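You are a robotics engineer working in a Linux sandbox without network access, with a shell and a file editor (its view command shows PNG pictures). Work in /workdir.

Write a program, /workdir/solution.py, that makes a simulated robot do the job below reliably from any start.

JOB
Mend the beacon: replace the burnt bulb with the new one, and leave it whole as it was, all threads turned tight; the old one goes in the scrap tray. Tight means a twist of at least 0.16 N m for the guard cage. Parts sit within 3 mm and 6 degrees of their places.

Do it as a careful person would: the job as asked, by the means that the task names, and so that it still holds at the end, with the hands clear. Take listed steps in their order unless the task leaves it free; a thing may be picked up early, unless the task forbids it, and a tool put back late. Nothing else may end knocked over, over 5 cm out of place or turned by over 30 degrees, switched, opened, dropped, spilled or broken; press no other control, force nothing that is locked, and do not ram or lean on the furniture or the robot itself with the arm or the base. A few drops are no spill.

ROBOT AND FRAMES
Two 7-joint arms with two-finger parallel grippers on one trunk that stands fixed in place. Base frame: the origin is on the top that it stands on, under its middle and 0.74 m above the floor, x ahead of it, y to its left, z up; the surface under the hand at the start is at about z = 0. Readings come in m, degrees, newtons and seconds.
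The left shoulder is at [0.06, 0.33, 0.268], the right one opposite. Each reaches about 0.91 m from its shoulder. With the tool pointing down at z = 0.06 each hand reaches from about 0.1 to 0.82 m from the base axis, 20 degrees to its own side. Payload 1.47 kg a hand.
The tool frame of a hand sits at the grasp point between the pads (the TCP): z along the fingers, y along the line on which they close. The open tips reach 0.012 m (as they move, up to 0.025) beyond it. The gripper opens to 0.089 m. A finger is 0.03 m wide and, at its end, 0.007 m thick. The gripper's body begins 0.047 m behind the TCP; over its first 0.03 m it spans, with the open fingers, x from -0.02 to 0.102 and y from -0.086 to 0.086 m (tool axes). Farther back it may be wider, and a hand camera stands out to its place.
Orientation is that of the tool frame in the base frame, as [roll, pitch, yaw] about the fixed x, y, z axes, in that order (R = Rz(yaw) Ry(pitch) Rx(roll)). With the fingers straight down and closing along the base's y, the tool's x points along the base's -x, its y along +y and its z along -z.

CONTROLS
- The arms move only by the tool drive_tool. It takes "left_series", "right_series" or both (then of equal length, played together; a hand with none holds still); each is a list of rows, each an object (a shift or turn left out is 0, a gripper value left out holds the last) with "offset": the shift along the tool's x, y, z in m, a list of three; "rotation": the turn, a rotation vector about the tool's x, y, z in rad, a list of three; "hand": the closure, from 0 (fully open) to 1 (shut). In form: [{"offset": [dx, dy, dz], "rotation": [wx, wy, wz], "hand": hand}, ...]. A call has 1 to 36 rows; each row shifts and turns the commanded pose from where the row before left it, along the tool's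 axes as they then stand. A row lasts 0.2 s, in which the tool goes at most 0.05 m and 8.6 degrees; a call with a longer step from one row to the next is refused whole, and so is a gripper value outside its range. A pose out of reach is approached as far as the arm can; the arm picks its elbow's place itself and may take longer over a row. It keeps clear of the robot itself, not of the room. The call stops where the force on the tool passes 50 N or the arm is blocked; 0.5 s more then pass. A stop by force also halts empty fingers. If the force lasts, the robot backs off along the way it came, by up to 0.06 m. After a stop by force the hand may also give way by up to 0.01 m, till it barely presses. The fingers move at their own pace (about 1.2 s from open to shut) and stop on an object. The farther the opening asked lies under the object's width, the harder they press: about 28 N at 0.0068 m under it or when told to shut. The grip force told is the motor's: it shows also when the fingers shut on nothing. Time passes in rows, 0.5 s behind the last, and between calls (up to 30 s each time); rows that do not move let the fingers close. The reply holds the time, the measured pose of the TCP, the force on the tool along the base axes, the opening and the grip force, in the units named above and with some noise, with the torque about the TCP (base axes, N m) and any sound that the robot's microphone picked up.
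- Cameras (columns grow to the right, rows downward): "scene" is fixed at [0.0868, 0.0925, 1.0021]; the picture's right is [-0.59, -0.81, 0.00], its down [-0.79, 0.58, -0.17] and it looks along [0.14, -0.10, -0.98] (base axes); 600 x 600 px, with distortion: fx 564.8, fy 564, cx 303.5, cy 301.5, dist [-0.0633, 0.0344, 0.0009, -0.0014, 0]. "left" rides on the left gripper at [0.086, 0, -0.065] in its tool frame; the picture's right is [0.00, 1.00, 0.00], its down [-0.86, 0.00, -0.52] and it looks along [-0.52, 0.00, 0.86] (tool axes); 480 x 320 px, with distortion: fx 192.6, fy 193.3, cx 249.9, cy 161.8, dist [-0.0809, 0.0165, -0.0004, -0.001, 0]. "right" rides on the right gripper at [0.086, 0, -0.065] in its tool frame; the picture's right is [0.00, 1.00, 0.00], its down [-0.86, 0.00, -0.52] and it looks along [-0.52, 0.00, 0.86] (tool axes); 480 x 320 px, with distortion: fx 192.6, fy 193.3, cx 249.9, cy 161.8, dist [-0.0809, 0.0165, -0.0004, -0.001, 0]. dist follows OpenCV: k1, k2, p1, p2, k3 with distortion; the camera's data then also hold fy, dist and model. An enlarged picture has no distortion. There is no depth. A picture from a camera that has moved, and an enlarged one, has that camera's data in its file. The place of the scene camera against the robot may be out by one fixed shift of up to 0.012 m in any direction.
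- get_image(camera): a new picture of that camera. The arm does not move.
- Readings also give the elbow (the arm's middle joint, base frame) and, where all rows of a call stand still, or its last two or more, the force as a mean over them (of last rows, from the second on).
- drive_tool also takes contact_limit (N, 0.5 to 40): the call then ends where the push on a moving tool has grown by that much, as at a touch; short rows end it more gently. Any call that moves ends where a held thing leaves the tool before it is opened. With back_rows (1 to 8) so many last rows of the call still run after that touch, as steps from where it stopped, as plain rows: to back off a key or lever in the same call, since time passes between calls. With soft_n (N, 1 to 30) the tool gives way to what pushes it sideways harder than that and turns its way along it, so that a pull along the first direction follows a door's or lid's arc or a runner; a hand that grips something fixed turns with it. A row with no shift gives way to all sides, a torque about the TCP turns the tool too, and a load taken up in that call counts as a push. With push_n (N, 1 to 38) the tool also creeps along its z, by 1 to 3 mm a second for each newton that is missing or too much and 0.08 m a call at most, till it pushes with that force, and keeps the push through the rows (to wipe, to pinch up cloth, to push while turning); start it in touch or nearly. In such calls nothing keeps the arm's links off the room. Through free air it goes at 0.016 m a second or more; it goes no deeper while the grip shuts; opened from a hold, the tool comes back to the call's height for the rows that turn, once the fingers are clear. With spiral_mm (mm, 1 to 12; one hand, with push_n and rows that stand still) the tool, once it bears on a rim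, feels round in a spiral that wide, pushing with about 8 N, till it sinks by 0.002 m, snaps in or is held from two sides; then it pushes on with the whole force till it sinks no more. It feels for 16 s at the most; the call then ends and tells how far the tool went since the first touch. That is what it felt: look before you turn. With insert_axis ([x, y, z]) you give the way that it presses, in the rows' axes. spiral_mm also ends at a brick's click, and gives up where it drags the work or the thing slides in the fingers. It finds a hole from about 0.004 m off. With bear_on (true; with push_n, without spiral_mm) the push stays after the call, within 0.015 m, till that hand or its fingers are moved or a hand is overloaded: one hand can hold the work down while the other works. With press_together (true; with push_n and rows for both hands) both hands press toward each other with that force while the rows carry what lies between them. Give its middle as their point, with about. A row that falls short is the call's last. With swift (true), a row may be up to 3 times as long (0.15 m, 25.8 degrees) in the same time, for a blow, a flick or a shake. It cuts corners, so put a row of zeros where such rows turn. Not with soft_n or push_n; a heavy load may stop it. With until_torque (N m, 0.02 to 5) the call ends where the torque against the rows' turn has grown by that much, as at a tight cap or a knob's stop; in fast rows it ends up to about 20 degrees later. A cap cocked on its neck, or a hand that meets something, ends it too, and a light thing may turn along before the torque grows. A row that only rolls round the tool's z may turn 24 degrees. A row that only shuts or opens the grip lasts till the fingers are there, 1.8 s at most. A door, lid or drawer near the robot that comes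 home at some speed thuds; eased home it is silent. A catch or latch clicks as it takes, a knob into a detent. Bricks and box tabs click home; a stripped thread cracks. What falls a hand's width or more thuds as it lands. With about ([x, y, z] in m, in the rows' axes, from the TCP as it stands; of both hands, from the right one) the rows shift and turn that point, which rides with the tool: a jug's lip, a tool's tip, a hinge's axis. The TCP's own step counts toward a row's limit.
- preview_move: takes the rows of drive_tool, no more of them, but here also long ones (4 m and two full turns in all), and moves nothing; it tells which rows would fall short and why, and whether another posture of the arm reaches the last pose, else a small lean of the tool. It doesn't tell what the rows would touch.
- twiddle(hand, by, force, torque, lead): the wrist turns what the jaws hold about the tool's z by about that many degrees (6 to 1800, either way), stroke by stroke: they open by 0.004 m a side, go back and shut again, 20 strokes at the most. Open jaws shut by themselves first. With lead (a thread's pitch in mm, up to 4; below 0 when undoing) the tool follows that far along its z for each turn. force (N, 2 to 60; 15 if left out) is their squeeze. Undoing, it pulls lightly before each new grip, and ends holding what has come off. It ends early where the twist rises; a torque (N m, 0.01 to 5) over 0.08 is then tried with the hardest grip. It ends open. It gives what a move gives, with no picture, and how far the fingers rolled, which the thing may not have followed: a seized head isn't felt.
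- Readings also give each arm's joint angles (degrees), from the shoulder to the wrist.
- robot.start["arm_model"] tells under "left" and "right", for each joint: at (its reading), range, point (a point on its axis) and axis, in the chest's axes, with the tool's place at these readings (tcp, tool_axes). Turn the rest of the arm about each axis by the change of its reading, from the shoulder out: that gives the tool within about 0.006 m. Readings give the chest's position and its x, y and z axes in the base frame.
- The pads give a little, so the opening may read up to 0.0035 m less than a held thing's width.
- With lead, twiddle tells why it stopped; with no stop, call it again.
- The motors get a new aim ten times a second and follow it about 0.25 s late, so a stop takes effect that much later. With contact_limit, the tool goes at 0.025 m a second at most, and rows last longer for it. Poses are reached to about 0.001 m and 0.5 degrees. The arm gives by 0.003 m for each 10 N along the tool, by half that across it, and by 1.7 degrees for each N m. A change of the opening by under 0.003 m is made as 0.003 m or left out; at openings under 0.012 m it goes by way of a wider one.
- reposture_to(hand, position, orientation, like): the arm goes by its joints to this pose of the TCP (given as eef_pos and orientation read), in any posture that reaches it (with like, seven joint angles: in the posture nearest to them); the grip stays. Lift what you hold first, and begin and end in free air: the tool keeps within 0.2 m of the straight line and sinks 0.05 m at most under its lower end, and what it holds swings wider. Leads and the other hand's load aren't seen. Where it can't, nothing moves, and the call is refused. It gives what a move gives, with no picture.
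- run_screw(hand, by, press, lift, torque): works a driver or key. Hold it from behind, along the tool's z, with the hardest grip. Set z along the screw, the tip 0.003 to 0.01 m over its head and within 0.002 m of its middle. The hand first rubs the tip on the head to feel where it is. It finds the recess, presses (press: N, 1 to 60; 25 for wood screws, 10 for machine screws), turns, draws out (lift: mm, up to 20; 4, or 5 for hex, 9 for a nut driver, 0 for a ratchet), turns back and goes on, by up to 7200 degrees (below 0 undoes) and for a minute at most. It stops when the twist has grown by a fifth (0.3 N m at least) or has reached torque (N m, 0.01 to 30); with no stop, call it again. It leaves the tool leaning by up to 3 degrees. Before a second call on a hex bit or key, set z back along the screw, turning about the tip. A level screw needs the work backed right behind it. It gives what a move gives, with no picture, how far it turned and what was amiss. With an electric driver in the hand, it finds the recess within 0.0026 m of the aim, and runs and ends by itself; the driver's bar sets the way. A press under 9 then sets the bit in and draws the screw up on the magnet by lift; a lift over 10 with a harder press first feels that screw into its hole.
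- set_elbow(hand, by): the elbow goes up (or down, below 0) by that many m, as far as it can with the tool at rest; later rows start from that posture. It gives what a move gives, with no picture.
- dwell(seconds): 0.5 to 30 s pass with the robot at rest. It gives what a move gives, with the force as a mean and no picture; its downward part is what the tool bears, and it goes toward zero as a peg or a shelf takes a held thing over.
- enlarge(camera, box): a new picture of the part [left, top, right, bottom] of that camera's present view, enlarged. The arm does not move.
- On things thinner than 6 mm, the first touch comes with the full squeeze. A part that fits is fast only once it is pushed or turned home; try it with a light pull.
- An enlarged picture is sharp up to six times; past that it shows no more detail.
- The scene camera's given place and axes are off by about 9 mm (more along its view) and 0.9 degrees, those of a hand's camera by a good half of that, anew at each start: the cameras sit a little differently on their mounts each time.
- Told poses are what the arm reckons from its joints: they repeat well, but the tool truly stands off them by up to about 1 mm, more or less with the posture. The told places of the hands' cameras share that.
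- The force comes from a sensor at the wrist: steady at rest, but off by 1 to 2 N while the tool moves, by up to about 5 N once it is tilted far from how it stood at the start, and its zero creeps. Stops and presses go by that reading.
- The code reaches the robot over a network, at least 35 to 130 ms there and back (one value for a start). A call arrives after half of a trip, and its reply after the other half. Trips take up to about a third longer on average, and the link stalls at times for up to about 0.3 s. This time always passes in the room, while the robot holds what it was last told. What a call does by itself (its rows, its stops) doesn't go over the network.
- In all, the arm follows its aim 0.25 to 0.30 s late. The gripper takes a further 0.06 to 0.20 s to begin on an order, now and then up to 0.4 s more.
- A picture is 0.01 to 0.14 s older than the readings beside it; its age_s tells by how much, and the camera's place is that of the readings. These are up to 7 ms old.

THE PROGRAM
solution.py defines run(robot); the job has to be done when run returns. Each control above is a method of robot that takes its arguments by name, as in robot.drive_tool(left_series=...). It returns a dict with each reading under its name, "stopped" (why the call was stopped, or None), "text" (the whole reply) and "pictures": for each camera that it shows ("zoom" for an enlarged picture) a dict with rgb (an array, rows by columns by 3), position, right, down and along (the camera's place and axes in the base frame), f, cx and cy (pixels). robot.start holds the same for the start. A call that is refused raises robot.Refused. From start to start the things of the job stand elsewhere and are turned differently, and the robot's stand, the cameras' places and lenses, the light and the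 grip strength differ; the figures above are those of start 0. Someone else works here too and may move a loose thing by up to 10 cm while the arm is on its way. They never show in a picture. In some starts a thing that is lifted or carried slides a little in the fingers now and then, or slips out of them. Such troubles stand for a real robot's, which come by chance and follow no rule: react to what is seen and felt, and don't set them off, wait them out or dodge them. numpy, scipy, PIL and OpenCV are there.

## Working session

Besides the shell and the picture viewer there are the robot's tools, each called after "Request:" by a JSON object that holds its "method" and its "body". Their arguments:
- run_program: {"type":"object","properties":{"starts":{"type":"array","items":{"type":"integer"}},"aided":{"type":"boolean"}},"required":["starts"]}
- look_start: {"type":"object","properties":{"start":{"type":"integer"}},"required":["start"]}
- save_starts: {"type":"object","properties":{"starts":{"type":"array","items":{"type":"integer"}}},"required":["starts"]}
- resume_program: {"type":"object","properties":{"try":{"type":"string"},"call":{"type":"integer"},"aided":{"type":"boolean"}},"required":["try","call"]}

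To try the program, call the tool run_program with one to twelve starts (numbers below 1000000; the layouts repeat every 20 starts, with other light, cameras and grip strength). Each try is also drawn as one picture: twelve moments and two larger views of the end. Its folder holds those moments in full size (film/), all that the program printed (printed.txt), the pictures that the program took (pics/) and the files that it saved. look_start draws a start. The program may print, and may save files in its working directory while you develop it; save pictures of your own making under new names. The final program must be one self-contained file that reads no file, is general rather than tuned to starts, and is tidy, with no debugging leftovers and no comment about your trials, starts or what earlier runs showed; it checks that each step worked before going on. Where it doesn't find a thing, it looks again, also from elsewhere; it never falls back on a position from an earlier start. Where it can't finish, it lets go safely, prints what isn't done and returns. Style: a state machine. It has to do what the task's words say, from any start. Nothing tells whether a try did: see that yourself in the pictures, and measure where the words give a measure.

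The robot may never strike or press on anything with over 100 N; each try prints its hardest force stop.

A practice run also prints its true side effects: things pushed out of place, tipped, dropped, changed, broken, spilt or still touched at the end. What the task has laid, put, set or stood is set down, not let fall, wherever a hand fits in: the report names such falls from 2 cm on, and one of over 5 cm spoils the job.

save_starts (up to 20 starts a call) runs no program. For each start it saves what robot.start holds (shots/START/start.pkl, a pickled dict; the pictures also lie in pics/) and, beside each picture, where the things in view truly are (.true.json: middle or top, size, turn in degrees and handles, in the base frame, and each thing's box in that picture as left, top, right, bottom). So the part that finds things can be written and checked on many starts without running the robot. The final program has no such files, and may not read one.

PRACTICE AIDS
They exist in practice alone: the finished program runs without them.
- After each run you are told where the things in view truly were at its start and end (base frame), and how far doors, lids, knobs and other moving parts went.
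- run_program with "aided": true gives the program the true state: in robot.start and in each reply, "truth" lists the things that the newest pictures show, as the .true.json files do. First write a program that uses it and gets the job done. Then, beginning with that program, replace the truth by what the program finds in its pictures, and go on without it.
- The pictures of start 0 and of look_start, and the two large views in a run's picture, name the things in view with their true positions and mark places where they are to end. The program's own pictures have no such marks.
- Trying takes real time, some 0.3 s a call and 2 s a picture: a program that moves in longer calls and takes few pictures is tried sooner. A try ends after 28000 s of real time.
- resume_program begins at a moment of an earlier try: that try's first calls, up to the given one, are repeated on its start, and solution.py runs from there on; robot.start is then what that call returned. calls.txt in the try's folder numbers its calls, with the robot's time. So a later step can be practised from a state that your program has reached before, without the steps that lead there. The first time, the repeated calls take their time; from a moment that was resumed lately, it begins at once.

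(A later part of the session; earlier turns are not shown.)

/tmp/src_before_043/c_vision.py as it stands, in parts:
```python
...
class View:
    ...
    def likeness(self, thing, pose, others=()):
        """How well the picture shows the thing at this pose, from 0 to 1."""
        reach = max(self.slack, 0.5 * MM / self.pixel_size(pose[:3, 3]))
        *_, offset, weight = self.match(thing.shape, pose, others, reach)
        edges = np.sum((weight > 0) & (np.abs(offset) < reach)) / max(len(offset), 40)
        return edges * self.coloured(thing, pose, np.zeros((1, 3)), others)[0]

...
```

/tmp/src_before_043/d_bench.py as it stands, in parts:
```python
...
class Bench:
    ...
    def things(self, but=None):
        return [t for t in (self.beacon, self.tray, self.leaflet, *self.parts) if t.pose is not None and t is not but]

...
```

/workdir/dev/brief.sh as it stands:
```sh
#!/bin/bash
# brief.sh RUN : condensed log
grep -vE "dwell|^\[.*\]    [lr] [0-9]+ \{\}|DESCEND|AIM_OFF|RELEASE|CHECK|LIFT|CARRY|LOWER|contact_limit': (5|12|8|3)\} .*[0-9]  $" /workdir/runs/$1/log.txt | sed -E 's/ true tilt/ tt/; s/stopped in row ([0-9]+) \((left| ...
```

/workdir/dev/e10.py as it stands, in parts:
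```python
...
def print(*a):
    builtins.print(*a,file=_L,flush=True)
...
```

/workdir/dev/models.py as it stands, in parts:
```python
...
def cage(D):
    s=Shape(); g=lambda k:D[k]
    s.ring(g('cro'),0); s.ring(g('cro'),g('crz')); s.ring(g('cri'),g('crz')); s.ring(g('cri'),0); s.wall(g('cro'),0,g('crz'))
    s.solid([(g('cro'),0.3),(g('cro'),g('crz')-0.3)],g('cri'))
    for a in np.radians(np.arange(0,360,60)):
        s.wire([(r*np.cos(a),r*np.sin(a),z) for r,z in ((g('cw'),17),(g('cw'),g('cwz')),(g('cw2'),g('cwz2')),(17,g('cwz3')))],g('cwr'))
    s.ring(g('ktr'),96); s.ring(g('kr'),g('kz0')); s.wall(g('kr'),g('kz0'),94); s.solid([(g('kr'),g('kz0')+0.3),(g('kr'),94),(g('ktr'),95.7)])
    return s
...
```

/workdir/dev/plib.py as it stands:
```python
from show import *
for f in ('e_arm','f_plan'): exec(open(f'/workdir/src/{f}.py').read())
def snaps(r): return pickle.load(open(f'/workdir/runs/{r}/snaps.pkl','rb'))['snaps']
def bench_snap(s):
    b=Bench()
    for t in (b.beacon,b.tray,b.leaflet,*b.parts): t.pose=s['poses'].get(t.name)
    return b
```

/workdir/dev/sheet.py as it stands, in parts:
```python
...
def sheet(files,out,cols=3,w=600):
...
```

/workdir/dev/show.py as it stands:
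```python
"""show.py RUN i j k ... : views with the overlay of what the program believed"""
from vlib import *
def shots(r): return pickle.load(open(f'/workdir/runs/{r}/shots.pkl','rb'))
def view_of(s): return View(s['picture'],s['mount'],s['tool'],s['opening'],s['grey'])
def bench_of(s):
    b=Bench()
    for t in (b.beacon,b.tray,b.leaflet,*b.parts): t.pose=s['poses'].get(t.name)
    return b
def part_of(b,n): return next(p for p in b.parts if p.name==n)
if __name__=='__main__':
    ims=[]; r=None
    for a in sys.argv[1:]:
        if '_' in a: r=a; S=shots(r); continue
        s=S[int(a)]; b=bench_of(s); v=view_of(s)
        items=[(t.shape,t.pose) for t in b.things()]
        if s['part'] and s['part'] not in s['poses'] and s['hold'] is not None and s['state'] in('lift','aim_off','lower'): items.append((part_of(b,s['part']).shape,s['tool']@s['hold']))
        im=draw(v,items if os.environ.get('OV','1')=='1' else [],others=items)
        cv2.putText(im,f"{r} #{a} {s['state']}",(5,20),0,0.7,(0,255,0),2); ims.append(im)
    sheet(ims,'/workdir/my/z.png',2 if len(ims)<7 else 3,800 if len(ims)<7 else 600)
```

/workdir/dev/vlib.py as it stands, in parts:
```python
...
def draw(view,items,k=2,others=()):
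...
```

```bash
cd /workdir; cat dev/odd.py; python3 dev/odd.py 043 1800
```

```text
"""odd.py PREFIX : one paragraph per run with what was out of the ordinary"""
import sys,glob,re,os
import numpy as np
for d in sorted(glob.glob(f'/workdir/runs/{sys.argv[1]}*'),key=lambda d:(d[:-len(d.split('start')[-1])],int(d.split('start')[-1]))):
    if not os.path.exists(d+'/log.txt'): continue
    L=open(d+'/log.txt').read().split('\n'); ev=[]; lows={}; lastin={}; rel=[]
    for l in L:
        m=re.match(r'\[ *(\d+) +([\d.]+)\] +(.*)',l)
        if not m:
            if l.strip(): ev.append(l.strip()[:90])
            continue
        n,t,r=m.groups(); w=r.split()
        if w[0] in('WITHDRAW','BACK_OUT','UPSET','CHANGE_ARM','RETRY_CARRY','GIVE_UP','SET_DOWN_HERE','DROP') or (w[0]=='SEARCH' and int(n)>55):
            ev.append(f"{n}:{w[0]} {' '.join(w[1:3]).replace('guard ','').replace('holding ','')}"+(' '+r.split(')')[-1][:40] if w[0] in('UPSET','GIVE_UP') else ''))
        if 'spiral_mm' in r: ev.append(f'{n}:spiral')
        if w[0] in('confirm','in_hand','between_jaws','pinpoint','calibrate'):
            q=re.search(r's (.*?) (\d\.\d\d) ',r); name,s=q.group(1).split()[-1] if w[0]!='calibrate' else '',float(q.group(2))
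            name={'bulb':q.group(1)}.get(name,name)
            e=re.search(r'ERR \((.*?)\)',r); e=np.array(e.group(1).split(),float) if e else np.zeros(3)
            if int(n)>55 or w[0]=='calibrate':
                if s<0.56 or (np.hypot(*e[:2])>2.2 or abs(e[-1])>2.2): ev.append(f"{n}:{w[0]}{w[1]} {name} {s} err{np.linalg.norm(e):.1f}")
            if w[0]=='in_hand':
                h=re.search(r'hold \((.*?)\) swing ([\d.]+)',r); z=float(h.group(1).split()[2]); sw=float(h.group(2))
                nom={'cage':105.5,'dome':53.6,'collar':36.2}.get(name,46.5)
                if (abs(z-nom)>4 or sw>2.5) and lastin.get(name)!=round(z/3): ev.append(f'{n}:slid {name} {z-nom:.0f}mm sw{sw:.0f}')
                lastin[name]=round(z/3)
        if w[0]=='END': print(os.path.basename(d),f't={t}',r[4:])
    if ev: print('    '+'; '.join(ev)[:int(sys.argv[2]) if len(sys.argv)>2 else 700])
043_start118 t=515.4 moves 9 upsets 0 handovers 0 twist 0.3 trouble None cpu 54
    155:slid new bulb 5mm sw0
043_start119 t=523.7 moves 9 upsets 0 handovers 0 twist 0.29 trouble None cpu 55
    90:slid dome 27mm sw0; 141:slid burnt bulb 5mm sw1; 218:slid cage 7mm sw0
043_start120 t=594.5 moves 10 upsets 0 handovers 1 twist 0.29 trouble None cpu 71
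    153:CHANGE_ARM new bulb; 233:spiral; 250:slid cage 5mm sw0; 302:SEARCH burnt bulb; 306:confirm#62 burnt bulb 0.31 err1.2; 307:confirm#63 burnt bulb 0.27 err3.1; 308:confirm#64 burnt bulb 0.18 err0.0; 309:confirm#65 burnt bulb 0.2 err0.0; 310:confirm#66 burnt bulb 0.24 err0.0; 311:confirm#67 burnt bulb 0.15 err0.0
043_start121 t=579.6 moves 9 upsets 0 handovers 0 twist 0.29 trouble None cpu 62
    150:confirm#33 burnt bulb 0.77 err2.9; 167:in_hand#38 new bulb 0.52 err2.2; 211:spiral; 286:confirm#58 burnt bulb 0.76 err2.9
043_start122 t=521.7 moves 9 upsets 0 handovers 0 twist 0.29 trouble None cpu 59
043_start123 t=530.5 moves 9 upsets 0 handovers 0 twist 0.29000000000000004 trouble None cpu 57
043_start124 t=561.2 moves 9 upsets 0 handovers 0 twist 0.3 trouble None cpu 55
    90:confirm#17 cage 0.68 err2.3; 111:confirm#21 dome 0.9 err2.7; 132:confirm#25 collar 0.8 err2.7; 147:in_hand#28 burnt bulb 0.64 err3.8; 154:confirm#30 burnt bulb 0.8 err4.2; 213:spiral; 285:confirm#54 burnt bulb 0.75 err4.0
043_start125 t=532.0 moves 9 upsets 0 handovers 0 twist 0.4 trouble None cpu 52
043_start126 t=581.2 moves 10 upsets 0 handovers 0 twist 0.29000000000000004 trouble None cpu 60
    156:between_jaws#33 #33 0.1s new bulb 0.02 err73.1; 156:WITHDRAW new bulb; 157:SEARCH new bulb; 161:confirm#35 new bulb 0.0 err70.9; 163:confirm#37 new bulb 0.23 err119.8; 164:confirm#38 new bulb 0.26 err283.3; 223:spiral
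043_start127 t=532.9 moves 9 upsets 0 handovers 0 twist 0.3 trouble None cpu 56
043_start128 t=563.7 moves 9 upsets 0 handovers 0 twist 0.31 trouble None cpu 54
043_start129 t=602.0 moves 10 upsets 1 handovers 0 twist 0.29 trouble None cpu 77
    173:in_hand#38 new bulb 0.53 err0.4; 220:spiral; 233:UPSET cage  the part has left the fingers; 235:SEARCH cage; 239:confirm#53 cage 0.45 err1.2; 240:confirm#54 cage 0.16 err159.4; 241:confirm#55 cage 0.17 err146.8; 242:confirm#56 cage 0.4 err1.1; 243:confirm#57 cage 0.23 err165.1; 244:confirm#58 cage 0.14 err124.8
```

```bash
cd /workdir; dev/brief.sh 043_start124 170 | sed -n 1,16p; echo; for s in 120 121 124 126 129; do grep -B6 -A4 spiral_mm runs/043_start$s/log.txt | grep -E "in_hand|sight|spiral|contact|confirm" | cut -c1-230; echo; done; dev/brief.sh 043_start120 170 | tail -24
```

```text
[  0    0.0] SURVEY   left elbow (-22.1 489.1 506.0)
[  5    9.8]   find_flat #0 0.6s beacon 0.73 (338.2 151.9 0.0) tilt 0.0 yaw -91
[  8   14.5]   find_flat #1 0.7s beacon 0.80 (336.7 150.9 0.0) tilt 0.0 yaw -91
[  8   14.5] CALIBRATE   left elbow (12.0 433.2 542.9)
[ 20   33.1]   calibrate #5 3.2s 4 views 0.59 mount (-6.6 1.1 5.6) [ 0.16  0.83 -0.67] beacon (339.5 151.0 0.0) tilt 0.0 yaw -90
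[ 20   33.1] TAKE_STOCK   left elbow (-84.0 312.0 527.9)
[ 23   40.1]   find_flat #6 1.1s leaflet 1.00 (599.2 177.6 0.0) tilt 0.0 yaw -77 ERR (0.2 2.6) tt 0 yaw -77.0
[ 26   45.0]   find_flat #7 2.1s leaflet 1.00 (596.5 178.3 0.0) tilt 0.0 yaw -77 ERR (-2.5 3.3) tt 0 yaw -77.0
[ 30   57.1]   find_flat #8 0.6s scrap tray 0.84 (346.9 -79.7 0.0) tilt 0.0 yaw 90 ERR (-3.1 0.3) tt 0 yaw -90.0
[ 33   60.8]   find_flat #9 0.6s scrap tray 0.93 (348.0 -80.2 0.0) tilt 0.0 yaw 90 ERR (-2.0 -0.2) tt 0 yaw -90.0
[ 33   60.8] SEARCH new bulb  left elbow (164.0 288.0 543.9)
[ 36   64.6]   candidates #10 3.2s new bulb [0] 0.55 (238.9 221.7 29.0) tilt 0.6 yaw 36 ERR (-2.1 0.7 0.0) tt 0 yaw -78.0 | 0.36 (233.9 231.8 29.1) tilt 3.0 yaw 35 ERR (-
[ 37   64.6]   confirm #11 1.0s new bulb 0.69 (238.9 221.4 29.3) tilt 0.6 yaw 42 ERR (-2.1 0.4 0.3) tt 0 yaw -78.0
[ 38   64.6]   confirm #12 1.0s new bulb 0.70 (238.9 221.4 29.5) tilt 0.5 yaw 42 ERR (-2.1 0.4 0.5) tt 0 yaw -78.0
[ 39   64.6]   confirm #13 0.7s new bulb 0.32 (337.6 158.4 91.8) tilt 97.2 yaw -93 ERR (96.6 -62.6 62.8) tt 0 yaw -78.0
[ 39   64.6] APPROACH guard cage TABLE left elbow (23.0 299.8 562.0)

[229  406.1]   in_hand #50 0.2s dome 0.77 hold (-0.6 0.2 53.3) swing 0.3 | (289.7 49.5 183.8) tilt 0.4 yaw -90 ERR (-0.3 0.5 -0.2) true tilt 0 yaw -90.0
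[229  406.1]   sight_beacon #50 0.1s (290.3 50.0 0.0) tilt 0.0 yaw -90
[231  414.5]    r 30 {'contact_limit': 3} p=(290.7 49.6 127.9) F=[-0.1, -0.2, -0.3] Tz=0.0 w=0.0507 j7=80.2 e=0.56  
[232  416.6]    r 24 {'contact_limit': 3} p=(290.8 49.9 122.7) F=[0.0, 0.0, -0.5] Tz=0.0 w=0.0507 j7=80.5 e=0.56 stopped in row 8 (right hand): the force on the to 
[233  431.9]    r 3 {'push_n': 4, 'spiral_mm': 4} p=(290.5 48.9 111.3) F=[-0.4, 1.3, 0.7] Tz=0.0 w=0.0507 j7=78.0 e=0.56 stopped in row 3 (right hand): it sank and bears a ['the right tool went since the first touch: [-0.0002, -0.
[236  435.7]   confirm #51 0.2s dome 0.82 (290.1 49.6 95.1) tilt 0.1 yaw -90 ERR (0.1 0.6 0.1) true tilt 0 yaw -88.0

[207  415.4]   in_hand #48 0.7s dome 0.62 hold (-0.6 -0.8 53.8) swing 0.5 | (291.2 47.8 183.1) tilt 0.4 yaw -90 ERR (0.2 -1.2 0.1) true tilt 0 yaw -90.0
[207  415.4]   sight_beacon #48 0.1s (290.6 48.5 0.0) tilt 0.0 yaw -90
[209  424.6]    l 29 {'contact_limit': 3} p=(290.5 48.6 127.5) F=[-0.5, -0.3, -0.5] Tz=0.0 w=0.0499 j7=-28.9 e=0.57  
[210  426.8]    l 24 {'contact_limit': 3} p=(290.7 48.2 122.9) F=[-0.3, 0.0, 0.7] Tz=0.0 w=0.0499 j7=-29.0 e=0.57 stopped in row 8 (left hand): the force on the too 
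[211  430.2]    l 3 {'push_n': 4, 'spiral_mm': 4} p=(290.4 48.7 111.4) F=[-0.6, 0.0, 0.9] Tz=-0.01 w=0.0499 j7=-29.4 e=0.57 stopped in row 3 (left hand): it sank and bears ag ['the left tool went since the first touch: [-0.0001, 0
[214  434.2]   confirm #49 0.3s dome 0.79 (290.2 48.3 95.1) tilt 0.1 yaw -90 ERR (0.2 -0.7 0.1) true tilt 0 yaw -90.0

[209  389.6]   in_hand #44 0.2s dome 0.70 hold (-0.6 -0.5 52.3) swing 0.3 | (339.6 149.7 183.8) tilt 0.5 yaw -90 ERR (-0.4 -0.3 -0.2) true tilt 0 yaw -90.0
[209  389.6]   sight_beacon #44 0.1s (339.1 150.9 0.0) tilt 0.0 yaw -90
[211  398.1]    l 30 {'contact_limit': 3} p=(338.8 150.8 126.3) F=[0.0, 1.0, -0.7] Tz=0.02 w=0.0508 j7=43.2 e=0.56  
[212  400.5]    l 25 {'contact_limit': 3} p=(338.9 150.5 121.4) F=[0.0, 1.2, -0.3] Tz=0.01 w=0.0508 j7=43.4 e=0.56 stopped in row 9 (left hand): the force on the too 
[213  419.1]    l 3 {'push_n': 4, 'spiral_mm': 4} p=(338.1 150.7 110.4) F=[3.6, -5.8, -0.5] Tz=0.03 w=0.0508 j7=45.2 e=0.56  ['the left tool went since the first touch: [-0.0017, 0.0008, 0.0002]']

[219  408.2]   in_hand #52 0.2s dome 0.71 hold (-0.6 0.5 52.4) swing 0.9 | (289.7 -0.4 182.9) tilt 0.8 yaw -90 ERR (-0.3 0.6 -1.1) true tilt 0 yaw -89.0
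[219  408.2]   sight_beacon #52 0.1s (290.2 0.4 0.0) tilt 0.0 yaw -90
[221  416.6]    l 29 {'contact_limit': 3} p=(290.6 -0.1 126.0) F=[-0.3, -1.0, -0.4] Tz=-0.01 w=0.0504 j7=-64.0 e=0.56  
[222  418.5]    l 25 {'contact_limit': 3} p=(290.6 -0.2 122.0) F=[0.0, -1.0, -0.3] Tz=-0.01 w=0.0504 j7=-64.1 e=0.56 stopped in row 7 (left hand): the force on the too 
[223  437.1]    l 3 {'push_n': 4, 'spiral_mm': 4} p=(290.2 1.1 110.4) F=[-0.7, -5.7, 3.7] Tz=-0.01 w=0.0504 j7=-63.2 e=0.56  ['the left tool went since the first touch: [-0.0006, 0.0017, -0.0001]']

[216  402.1]   in_hand #48 0.1s dome 0.66 hold (-1.6 -0.0 53.1) swing 0.6 | (289.1 -51.1 181.9) tilt 0.3 yaw -90 ERR (-0.9 -0.1 -0.1) true tilt 0 yaw -90.0
[216  402.1]   sight_beacon #48 0.1s (289.6 -50.7 0.0) tilt 0.0 yaw -90
[218  410.5]    l 29 {'contact_limit': 3} p=(292.0 -48.8 127.5) F=[0.3, -0.2, -0.6] Tz=0.0 w=0.0509 j7=100.5 e=0.56  
[219  413.0]    l 25 {'contact_limit': 3} p=(292.4 -48.7 122.4) F=[-0.8, -0.2, 0.3] Tz=0.01 w=0.0509 j7=100.9 e=0.56 stopped in row 10 (left hand): the force on the to 
[220  417.8]    l 3 {'push_n': 4, 'spiral_mm': 4} p=(291.6 -50.1 110.4) F=[0.1, 0.2, 0.4] Tz=0.0 w=0.0509 j7=100.9 e=0.55 stopped in row 3 (left hand): it sank and bears ag ['the left tool went since the first touch: [-0.0009, -0.
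[223  421.7]   confirm #49 0.2s dome 0.82 (289.6 -51.7 94.6) tilt 0.9 yaw -91 ERR (-0.4 -0.7 -0.4) true tilt 0 yaw -90.0

[262  483.7] TIGHTEN guard cage TIGHTEN right elbow (83.0 -287.9 562.0)
[265  492.1]    r 19 {'push_n': 4, 'until_torque': 0.12} p=(289.4 51.0 167.6) F=[-3.8, 0.6, 2.9] Tz=0.02 w=0.0318 j7=111.9 e=0.56  
[271  504.8]    r 19 {'push_n': 4, 'until_torque': 0.12} p=(289.4 50.9 165.4) F=[-2.9, -1.7, 3.3] Tz=0.03 w=0.0318 j7=112.1 e=0.56  
[276  516.5]    r 19 {'push_n': 4, 'until_torque': 0.12} p=(289.9 50.5 164.0) F=[-2.9, -2.6, 5.0] Tz=0.02 w=0.0318 j7=111.8 e=0.56  
[280  527.3]    r 19 {'push_n': 4, 'until_torque': 0.12} p=(289.5 50.6 163.3) F=[-3.1, -1.9, 3.1] Tz=0.03 w=0.0318 j7=112.2 e=0.56  
[286  539.3]    r 19 {'push_n': 4, 'until_torque': 0.12} p=(289.3 50.2 162.5) F=[-0.4, -0.6, 0.8] Tz=-0.13 w=0.0318 j7=57.2 e=0.56 STOP16 the torque grew by 
[296  548.8]   confirm #58 2.3s guard cage 0.73 (290.1 50.1 106.1) tilt 0.1 yaw -88 ERR (0.1 0.1 0.1) tt 0 yaw -28.0
[296  548.8] REVIEW guard cage TIGHTEN right elbow (62.0 -299.9 563.8)
[299  555.0]   find_flat #59 0.7s scrap tray 0.67 (220.7 167.7 0.0) tilt 0.0 yaw 105 ERR (-79.3 347.7) tt 0 yaw -90.0
[302  561.9]   find_flat #60 0.4s scrap tray 0.92 (299.7 -180.2 0.0) tilt 0.0 yaw 90 ERR (-0.3 -0.2) tt 0 yaw -90.0
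[302  561.9] SEARCH burnt bulb TIGHTEN right elbow (-13.0 -484.1 512.0)
[306  565.3]   confirm #62 0.2s burnt bulb 0.31 (299.8 -181.4 33.8) tilt 0.1 yaw -90 ERR (0.8 -0.4 0.8) tt 0 yaw -90.0
[306  565.3]   candidates #62 0.6s burnt bulb [0] 0.47 (299.4 -181.5 29.5) tilt 0.5 yaw 31 ERR (0.4 -0.5 -3.5) tt 0 yaw -90.0 | 0.31 (344.5 -40.0 28.9) tilt 1.5 yaw 40 ER
[307  565.3]   confirm #63 0.3s burnt bulb 0.27 (299.8 -181.4 30.0) tilt 0.2 yaw 30 ERR (0.8 -0.4 -3.0) tt 0 yaw -90.0
[308  565.3]   confirm #64 0.8s burnt bulb 0.18 (344.3 -42.6 28.9) tilt 2.3 yaw 39
[308  565.3]   candidates #64 5.4s burnt bulb [97, 180] 0.28 (345.2 -35.8 29.0) tilt 178.5 yaw 164 | 0.26 (216.3 -31.0 15.9) tilt 97.1 yaw -168 | 0.20 (325.7 -38.8 15.9) 
[309  565.3]   confirm #65 0.7s burnt bulb 0.20 (346.0 -34.8 29.0) tilt 178.8 yaw 107
[310  565.3]   confirm #66 0.7s burnt bulb 0.24 (239.5 -32.2 15.9) tilt 97.4 yaw -171
[311  565.3]   confirm #67 0.8s burnt bulb 0.15 (325.7 -36.6 15.9) tilt 97.2 yaw 89
[317  584.0]   pinpoint #69 0.3s burnt bulb 0.67 (299.7 -180.9 32.6) tilt 0.1 yaw -90 ERR (0.7 0.1 -0.4) tt 0 yaw -90.0
[320  589.1]   find_flat #70 0.7s scrap tray 0.92 (299.9 -180.1 0.0) tilt 0.0 yaw 90 ERR (-0.1 -0.1) tt 0 yaw -90.0
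[320  589.1] RETIRE burnt bulb TIGHTEN right elbow (1.0 -506.2 501.0)
[322  594.5] REPORT burnt bulb TIGHTEN right elbow (20.2 -464.2 531.0)
[322  594.5] END moves 10 upsets 0 handovers 1 twist 0.29 trouble None cpu 71
```

```bash
cd /workdir; dev/brief.sh 043_start124 170 | grep -E "confirm|in_hand|between|sight" | sed -n 4,40p; cd dev; python3 show.py 043_start124 2 3 4 5 >/dev/null; cat > t27.py <<'EOF'
from plib import *
r=sys.argv[1]; S=shots(r); later=S[6]; ims=[]
b=bench_of(later)
for s in S[2:6]:
    s=dict(s,mount=later['mount']); v=view_of(s); items=[(t.shape,t.pose) for t in b.things()]
    print(round(v.likeness(b.beacon,b.beacon.pose,items[1:]),2), round(v.likeness(b.cage,b.cage.pose,[items[0]]),2))
    ims.append(draw(v,[items[0],(b.cage.shape,b.cage.pose)],others=items))
sheet(ims,'/workdir/my/z.png',2,900)
EOF
python3 t27.py 043_start124
```

```text
[ 43   76.3]   confirm #14 2.8s guard cage 0.63 (339.2 150.0 106.0) tilt 0.3 yaw -90 ERR (-0.8 -0.0 0.0) tt 0 yaw -90.0
[ 80  152.5]   in_hand #15 1.5s guard cage 0.71 hold (-1.1 -1.3 107.8) swing 2.2 | (338.1 151.4 193.0) tilt 2.3 yaw -171 ERR (-1.9 -0.6 1.0) tt 2 yaw -51.0
[ 83  158.5]   in_hand #16 0.4s guard cage 0.73 hold (-1.0 -1.4 107.9) swing 2.2 | (339.8 360.1 158.0) tilt 0.8 yaw -179 ERR (-1.2 -0.9 1.0) tt 0 yaw -60.0
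[ 90  177.1]   confirm #17 0.5s guard cage 0.68 (339.7 361.2 48.4) tilt 0.3 yaw -180 ERR (-1.3 -1.8 0.4) tt 0 yaw -60.0
[ 94  182.4]   confirm #18 0.3s dome 0.80 (338.2 149.1 96.8) tilt 0.2 yaw -90 ERR (-1.8 -0.9 1.8) tt 0 yaw -90.0
[100  193.8]   in_hand #19 0.3s dome 0.62 hold (-0.3 -0.3 54.4) swing 0.2 | (337.9 148.4 166.0) tilt 0.0 yaw -90 ERR (-1.1 -1.6 1.0) tt 0 yaw -90.0
[103  198.3]   in_hand #20 0.1s dome 0.79 hold (-0.6 -0.4 54.6) swing 0.2 | (180.3 59.9 145.8) tilt 0.4 yaw -120 ERR (-1.7 -0.1 0.8) tt 0 yaw -120.0
[111  218.0]   confirm #21 0.2s dome 0.90 (180.4 60.5 37.7) tilt 1.0 yaw -120 ERR (-2.6 -0.5 0.7) tt 0 yaw -120.0
[115  223.9]   confirm #22 0.2s holding collar 0.85 (339.0 149.4 75.6) tilt 0.2 yaw -90 ERR (-1.0 -0.6 0.6) tt 0 yaw -90.0
[121  234.3]   in_hand #23 0.2s holding collar 0.90 hold (0.1 -0.3 35.9) swing 0.1 | (339.1 148.9 144.6) tilt 0.1 yaw -90 ERR (-0.9 -1.1 0.6) tt 0 yaw -90.0
[124  239.7]   in_hand #24 0.1s holding collar 0.88 hold (0.1 -0.4 36.0) swing 0.0 | (180.2 -59.4 121.8) tilt 0.2 yaw -90 ERR (-1.8 -0.4 0.8) tt 0 yaw -90.0
[132  258.9]   confirm #25 0.2s holding collar 0.80 (179.5 -59.6 13.7) tilt 0.4 yaw -90 ERR (-2.5 -0.6 0.7) tt 0 yaw -90.0
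[138  265.8]   confirm #26 0.7s burnt bulb 0.74 (339.4 149.5 87.1) tilt 0.1 yaw -31 ERR (-0.6 -0.5 0.1) tt 0 yaw -90.0
[144  275.7]   in_hand #27 0.4s burnt bulb 0.72 hold (-0.4 -0.1 46.0) swing 1.9 | (339.9 150.1 118.5) tilt 1.7 yaw -31 ERR (-0.1 -0.9 1.5) tt 0 yaw -91.0
[147  280.8]   in_hand #28 0.2s burnt bulb 0.64 hold (-0.3 -0.1 46.0) swing 1.9 | (349.8 -79.9 138.7) tilt 1.8 yaw -29 ERR (-0.2 -0.9 3.7) tt 0 yaw -90.0
[154  298.4]   confirm #30 0.3s burnt bulb 0.80 (349.0 -79.3 37.0) tilt 0.4 yaw -30 ERR (-0.0 -1.3 4.0) tt 0 yaw -90.0
[157  303.0]   confirm #31 0.5s new bulb 0.83 (239.6 220.3 29.2) tilt 0.1 yaw 102 ERR (-1.4 -0.7 0.2) tt 0 yaw -78.0
[161  309.2]   between_jaws #32 0.1s new bulb 0.78 (240.0 220.5 29.3) tilt 0.4 yaw 102 ERR (-1.0 -0.5 0.3) tt 0 yaw -78.0
[164  312.8]   in_hand #33 0.4s new bulb 0.76 hold (0.1 -0.3 47.1) swing 0.1 | (240.3 219.8 58.8) tilt 0.1 yaw 103 ERR (-0.7 -0.2 -0.2) tt 0 yaw -77.0
[167  317.8]   in_hand #34 0.3s new bulb 0.70 hold (0.2 -0.2 46.9) swing 0.1 | (339.4 151.5 138.8) tilt 0.3 yaw 91 ERR (-0.6 -0.5 -0.2) tt 0 yaw -90.0
[167  317.8]   sight_beacon #34 0.0s (339.2 150.4 0.0) tilt 0.0 yaw -90
[173  331.3]   confirm #35 0.5s new bulb 0.80 (339.7 150.9 87.0) tilt 0.2 yaw -90 ERR (-0.3 0.9 -0.0) tt 0 yaw -90.0
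[178  338.5]   confirm #36 0.1s holding collar 0.81 (180.7 -58.7 13.5) tilt 0.3 yaw -90 ERR (-1.3 0.3 0.5) tt 0 yaw -90.0
[182  343.9]   between_jaws #37 0.0s holding collar 0.85 (181.1 -58.6 13.3) tilt 0.5 yaw -90 ERR (-0.9 0.4 0.3) tt 0 yaw -90.0
[185  347.4]   in_hand #38 0.1s holding collar 0.90 hold (-0.1 -0.3 36.2) swing 0.2 | (180.9 -57.8 42.2) tilt 0.1 yaw -90 ERR (-0.1 0.2 0.2) tt 0 yaw -90.0
[188  353.6]   in_hand #39 0.2s holding collar 0.88 hold (-0.0 -0.4 36.2) swing 0.2 | (339.4 150.2 160.2) tilt 0.2 yaw -90 ERR (-0.6 0.2 0.2) tt 0 yaw -90.0
[188  353.6]   sight_beacon #39 0.1s (339.2 150.6 0.0) tilt 0.0 yaw -90
[195  370.6]   confirm #40 0.2s holding collar 0.83 (339.6 150.7 75.5) tilt 0.1 yaw -90 ERR (-0.4 0.7 0.5) tt 0 yaw -90.0
[199  375.3]   confirm #41 0.1s dome 0.87 (182.6 61.3 36.7) tilt 1.1 yaw -120 ERR (-0.4 0.3 -0.3) tt 0 yaw -120.0
[203  380.8]   between_jaws #42 0.0s dome 0.80 (181.8 60.9 37.2) tilt 0.8 yaw -120 ERR (-1.2 -0.1 0.2) tt 0 yaw -120.0
[206  384.3]   in_hand #43 0.1s dome 0.77 hold (-0.5 -0.4 52.4) swing 0.3 | (181.4 62.2 66.3) tilt 0.1 yaw -120 ERR (-1.6 0.2 0.3) tt 0 yaw -120.0
[209  389.6]   in_hand #44 0.2s dome 0.70 hold (-0.6 -0.5 52.3) swing 0.3 | (339.6 149.7 183.8) tilt 0.5 yaw -90 ERR (-0.4 -0.3 -0.2) tt 0 yaw -90.0
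[209  389.6]   sight_beacon #44 0.1s (339.1 150.9 0.0) tilt 0.0 yaw -90
[218  425.5]   confirm #45 0.3s dome 0.85 (338.9 150.7 95.3) tilt 0.9 yaw -89 ERR (-1.1 0.7 0.3) tt 0 yaw -89.0
[222  430.6]   confirm #46 0.6s guard cage 0.68 (339.7 363.1 48.1) tilt 0.5 yaw -120 ERR (-1.3 0.1 0.1) tt 0 yaw -60.0
[226  436.6]   between_jaws #47 0.0s guard cage 0.69 (340.3 362.9 48.1) tilt 0.4 yaw -120 ERR (-0.7 -0.1 0.1) tt 0 yaw -60.0
[229  440.8]   in_hand #48 0.4s guard cage 0.68 hold (0.1 0.5 105.6) swing 0.4 | (339.8 363.7 78.2) tilt 0.1 yaw -120 ERR (-1.2 -0.3 0.2) tt 1 yaw -60.0
0.77 0.57
0.83 0.54
0.76 0.59
0.58 0.31
```

View /workdir/my/z.png

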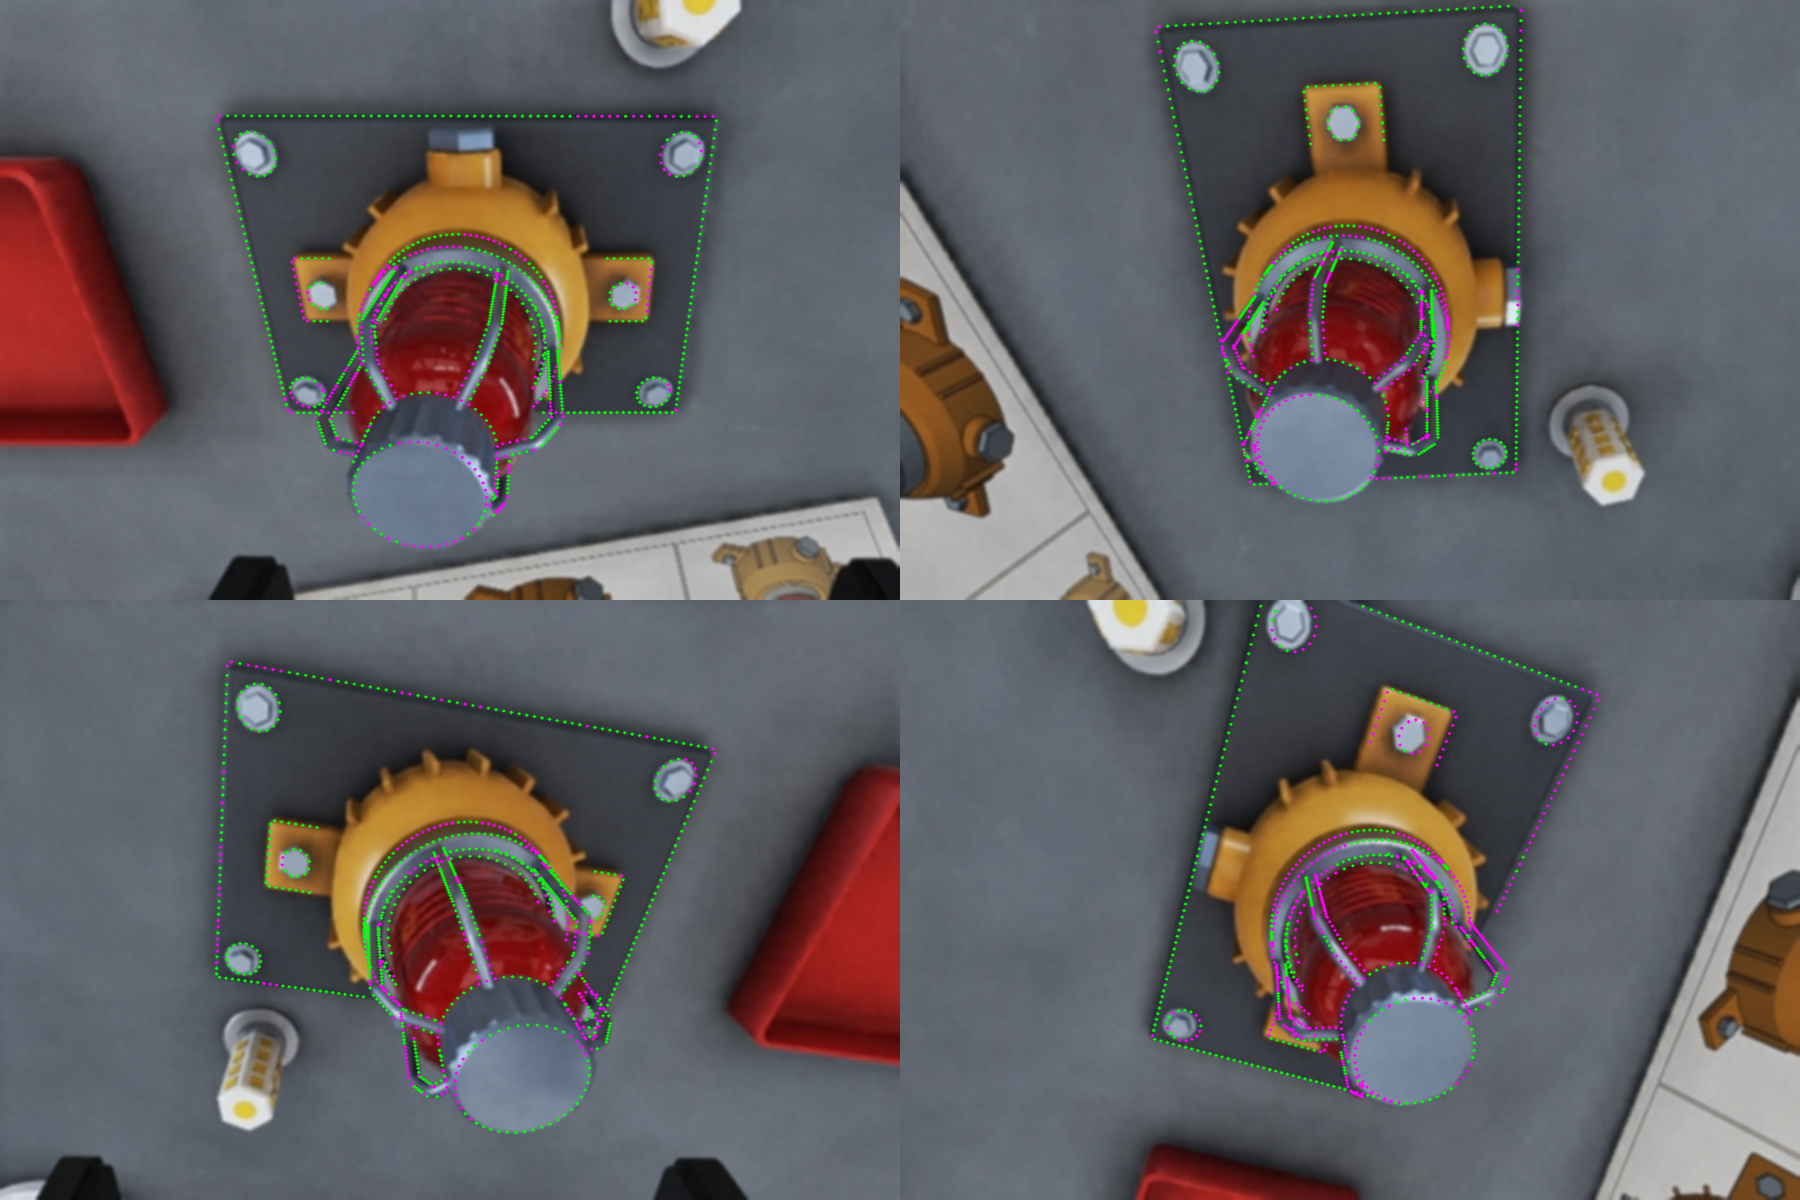

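```bash
cd /workdir; grep -h "  calibrate " runs/0{26,27,37,38,43}_*/log.txt | awk '{for(i=1;i<=NF;i++) if($i=="views") print $(i+1)}' | sort -n | tr '\n' ' '; echo; grep -h "find_flat.*beacon" runs/0{38,43}_*/log.txt | awk '{for(i=1;i<=NF;i++) if($i=="beacon") print $(i+1)}' | sort -n | tr '\n' ' '; echo; for n in "guard cage" dome "holding collar" "burnt bulb" "new bulb"; do echo $n; for r in runs/0{26,27,43}_*; do awk -v n="$n" '/APPROACH|CHECK/{f=1} /SEARCH/{f=0} f&&/confirm/&&index($0,"s " n " "){sub(".*s " n " ",""); print $1}' $r/log.txt; done | sort -n | head -12 | tr '\n' ' '; echo; done
```

```text
0.00 0.30 0.36 0.41 0.44 0.59 0.65 0.65 0.69 0.72 0.72 0.72 0.73 0.73 0.73 0.73 0.74 0.74 0.74 0.74 0.75 0.75 0.75 0.75 0.76 0.76 0.76 0.76 0.76 0.76 0.77 0.77 0.77 0.77 0.77 0.78 0.78 0.78 0.78 0.79 0.79 0.79 0.79 0.79 0.79 0.79 0.79 0.79 0.80 0.80 0.80 0.80 0.80 0.81 0.81 0.81 0.81 0.81 0.81 0.81 0.82 0.82 0.82 0.82 0.82 0.83 0.84 0.84 0.84 0.84 
0.62 0.65 0.68 0.69 0.71 0.71 0.71 0.71 0.73 0.73 0.73 0.74 0.74 0.74 0.74 0.75 0.75 0.75 0.75 0.76 0.76 0.76 0.77 0.77 0.77 0.78 0.78 0.78 0.78 0.78 0.78 0.79 0.79 0.79 0.79 0.79 0.79 0.80 0.80 0.80 0.80 0.80 0.80 0.80 0.81 0.81 0.82 0.84 
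guard cage
0.48 0.53 0.56 0.60 0.60 0.61 0.62 0.62 0.62 0.63 0.63 0.63 
dome
0.34 0.49 0.51 0.52 0.63 0.67 0.67 0.70 0.70 0.71 0.73 0.75 
holding collar
0.68 0.70 0.72 0.73 0.73 0.74 0.74 0.74 0.75 0.75 0.75 0.75 
burnt bulb
0.63 0.65 0.67 0.67 0.68 0.68 0.68 0.69 0.69 0.69 0.69 0.69 
new bulb
0.00 0.69 0.71 0.72 0.72 0.72 0.72 0.73 0.73 0.73 0.73 0.73 
```

View /workdir/runs/043_start129/film.png

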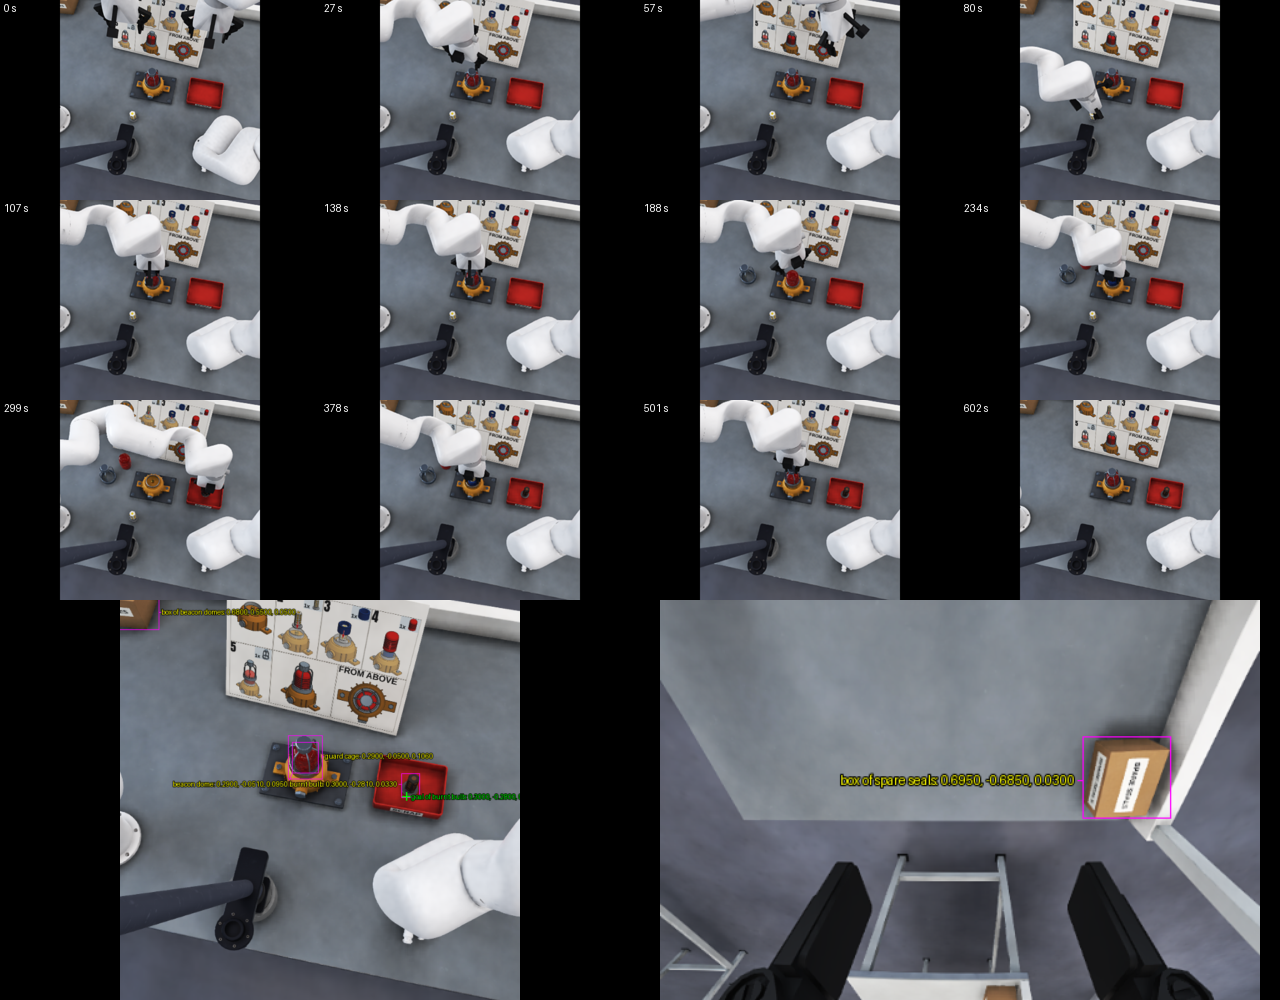

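```bash
cd /workdir; grep -E "  calibrate .* views 0\.[0-6]" runs/0{26,27,37,38,43}_*/log.txt | cut -c1-190; for r in runs/0{26,27,43}_*; do awk -v r=$r '/APPROACH|CHECK/{f=1} /SEARCH/{f=0} f&&/confirm.*(cage|dome) 0\.[0-5]/{print r, $0}' $r/log.txt; done | cut -c1-200
```

```text
runs/027_start53/log.txt:[ 24   33.8]   calibrate #5 2.5s 4 views 0.69 mount (2.5 -1.8 12.8) [-0.72 -0.01 -0.07] beacon (340.0 49.9 0.0) tilt 0.0 yaw -90
runs/037_start101/log.txt:[ 19   32.1]   calibrate #4 2.4s 4 views 0.00 mount (2.9 -0.9 11.3) [ 0.46 -0.88 -0.69] beacon (639.2 107.6 0.0) tilt 0.0 yaw -73
runs/037_start106/log.txt:[ 17   26.2]   calibrate #4 2.0s 4 views 0.36 mount (-5.1 -8.3 -9.0) [-0.4   0.61 -1.3 ] beacon (290.0 -1.1 -0.0) tilt 0.0 yaw -88
runs/037_start106/log.txt:[ 32   49.5]   calibrate #9 1.8s 4 views 0.30 mount (-0.8 -4.4 -6.8) [ 0.85 -0.44 -0.48] beacon (289.7 -0.3 -0.0) tilt 0.0 yaw -90
runs/037_start106/log.txt:[ 47   72.2]   calibrate #14 1.4s 4 views 0.41 mount (-5.8 -6.7 -9.4) [ 0.22  0.71 -1.48] beacon (290.0 -1.0 -0.0) tilt 0.0 yaw -88
runs/037_start106/log.txt:[ 62   94.1]   calibrate #19 2.5s 4 views 0.44 mount (-6.2 -7.9 -10.0) [-0.13  0.72 -1.4 ] beacon (289.7 -1.0 -0.0) tilt 0.0 yaw -88
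runs/038_start100/log.txt:[ 20   28.7]   calibrate #5 2.1s 4 views 0.65 mount (-1.5 3.8 0.4) [0.01 0.11 0.26] beacon (290.6 48.9 -0.0) tilt 0.0 yaw -90
runs/043_start124/log.txt:[ 20   33.1]   calibrate #5 3.2s 4 views 0.59 mount (-6.6 1.1 5.6) [ 0.16  0.83 -0.67] beacon (339.5 151.0 0.0) tilt 0.0 yaw -90
runs/043_start129/log.txt:[ 20   30.4]   calibrate #5 3.0s 4 views 0.65 mount (4.5 -4.6 9.5) [ 0.05 -0.02  0.35] beacon (289.6 -50.9 -0.0) tilt 0.0 yaw -90
runs/026_start40 [ 96  223.7]   confirm #20 0.2s guard cage 0.53 (340.2 260.1 47.6) tilt 0.3 yaw -176 ERR (-0.8 -0.9 -0.4) true tilt 0 yaw -53.0
runs/026_start44 [297  561.8]   confirm #59 0.6s guard cage 0.56 (339.7 151.1 104.4) tilt 0.5 yaw -150 ERR (-0.3 1.1 -1.6) true tilt 0 yaw -25.0
runs/026_start50 [ 83  166.1]   confirm #16 0.2s guard cage 0.48 (339.6 259.8 47.7) tilt 0.2 yaw -14 ERR (0.6 -1.2 -0.3) true tilt 0 yaw -67.0
runs/027_start55 [298  545.5]   confirm #63 0.0s dome 0.34 (340.9 224.3 42.3) tilt 0.0 yaw -90 ERR (-0.1 0.3 5.3) true tilt 0 yaw -100.0
runs/027_start59 [208  415.1]   confirm #42 0.1s dome 0.52 (507.0 42.2 24.1) tilt 88.0 yaw 161 ERR (1.0 0.2 -1.9) true tilt 90 yaw -109.0
runs/027_start59 [233  461.4]   confirm #50 0.1s dome 0.51 (506.1 43.0 24.1) tilt 88.1 yaw 160 ERR (0.1 1.0 -1.9) true tilt 90 yaw -109.0
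runs/027_start59 [274  536.0]   confirm #59 0.1s dome 0.49 (479.0 -20.4 25.6) tilt 88.9 yaw 123 ERR (1.0 0.6 -0.4) true tilt 90 yaw -180.0
```

```bash
cd /workdir && cat dev/build.sh && dev/build.sh && wc -l solution.py && awk 'length>120{print FILENAME": "FNR}' solution.py; python -m pyflakes solution.py 2>&1 | head; grep -n -i -E "truth|debug|open\(|pickle|imwrite|start [0-9]|trial" solution.py | head
```

```text
#!/bin/bash
# build.sh [extra dev files]: joins src/*.py into solution.py
cd /workdir; python3 - "$@" <<'PY'
import glob,sys
s='\n\n\n'.join(open(f).read().strip('\n') for f in sorted(glob.glob('src/*.py')))+'\n'
for f in sys.argv[1:]: s+=open('dev/'+f).read()
open('solution.py','w').write(s); compile(s,'solution.py','exec'); print(len(s.split('\n')),'lines')
PY
1734 lines
1733 solution.py
python3.13: No module named pyflakes
```

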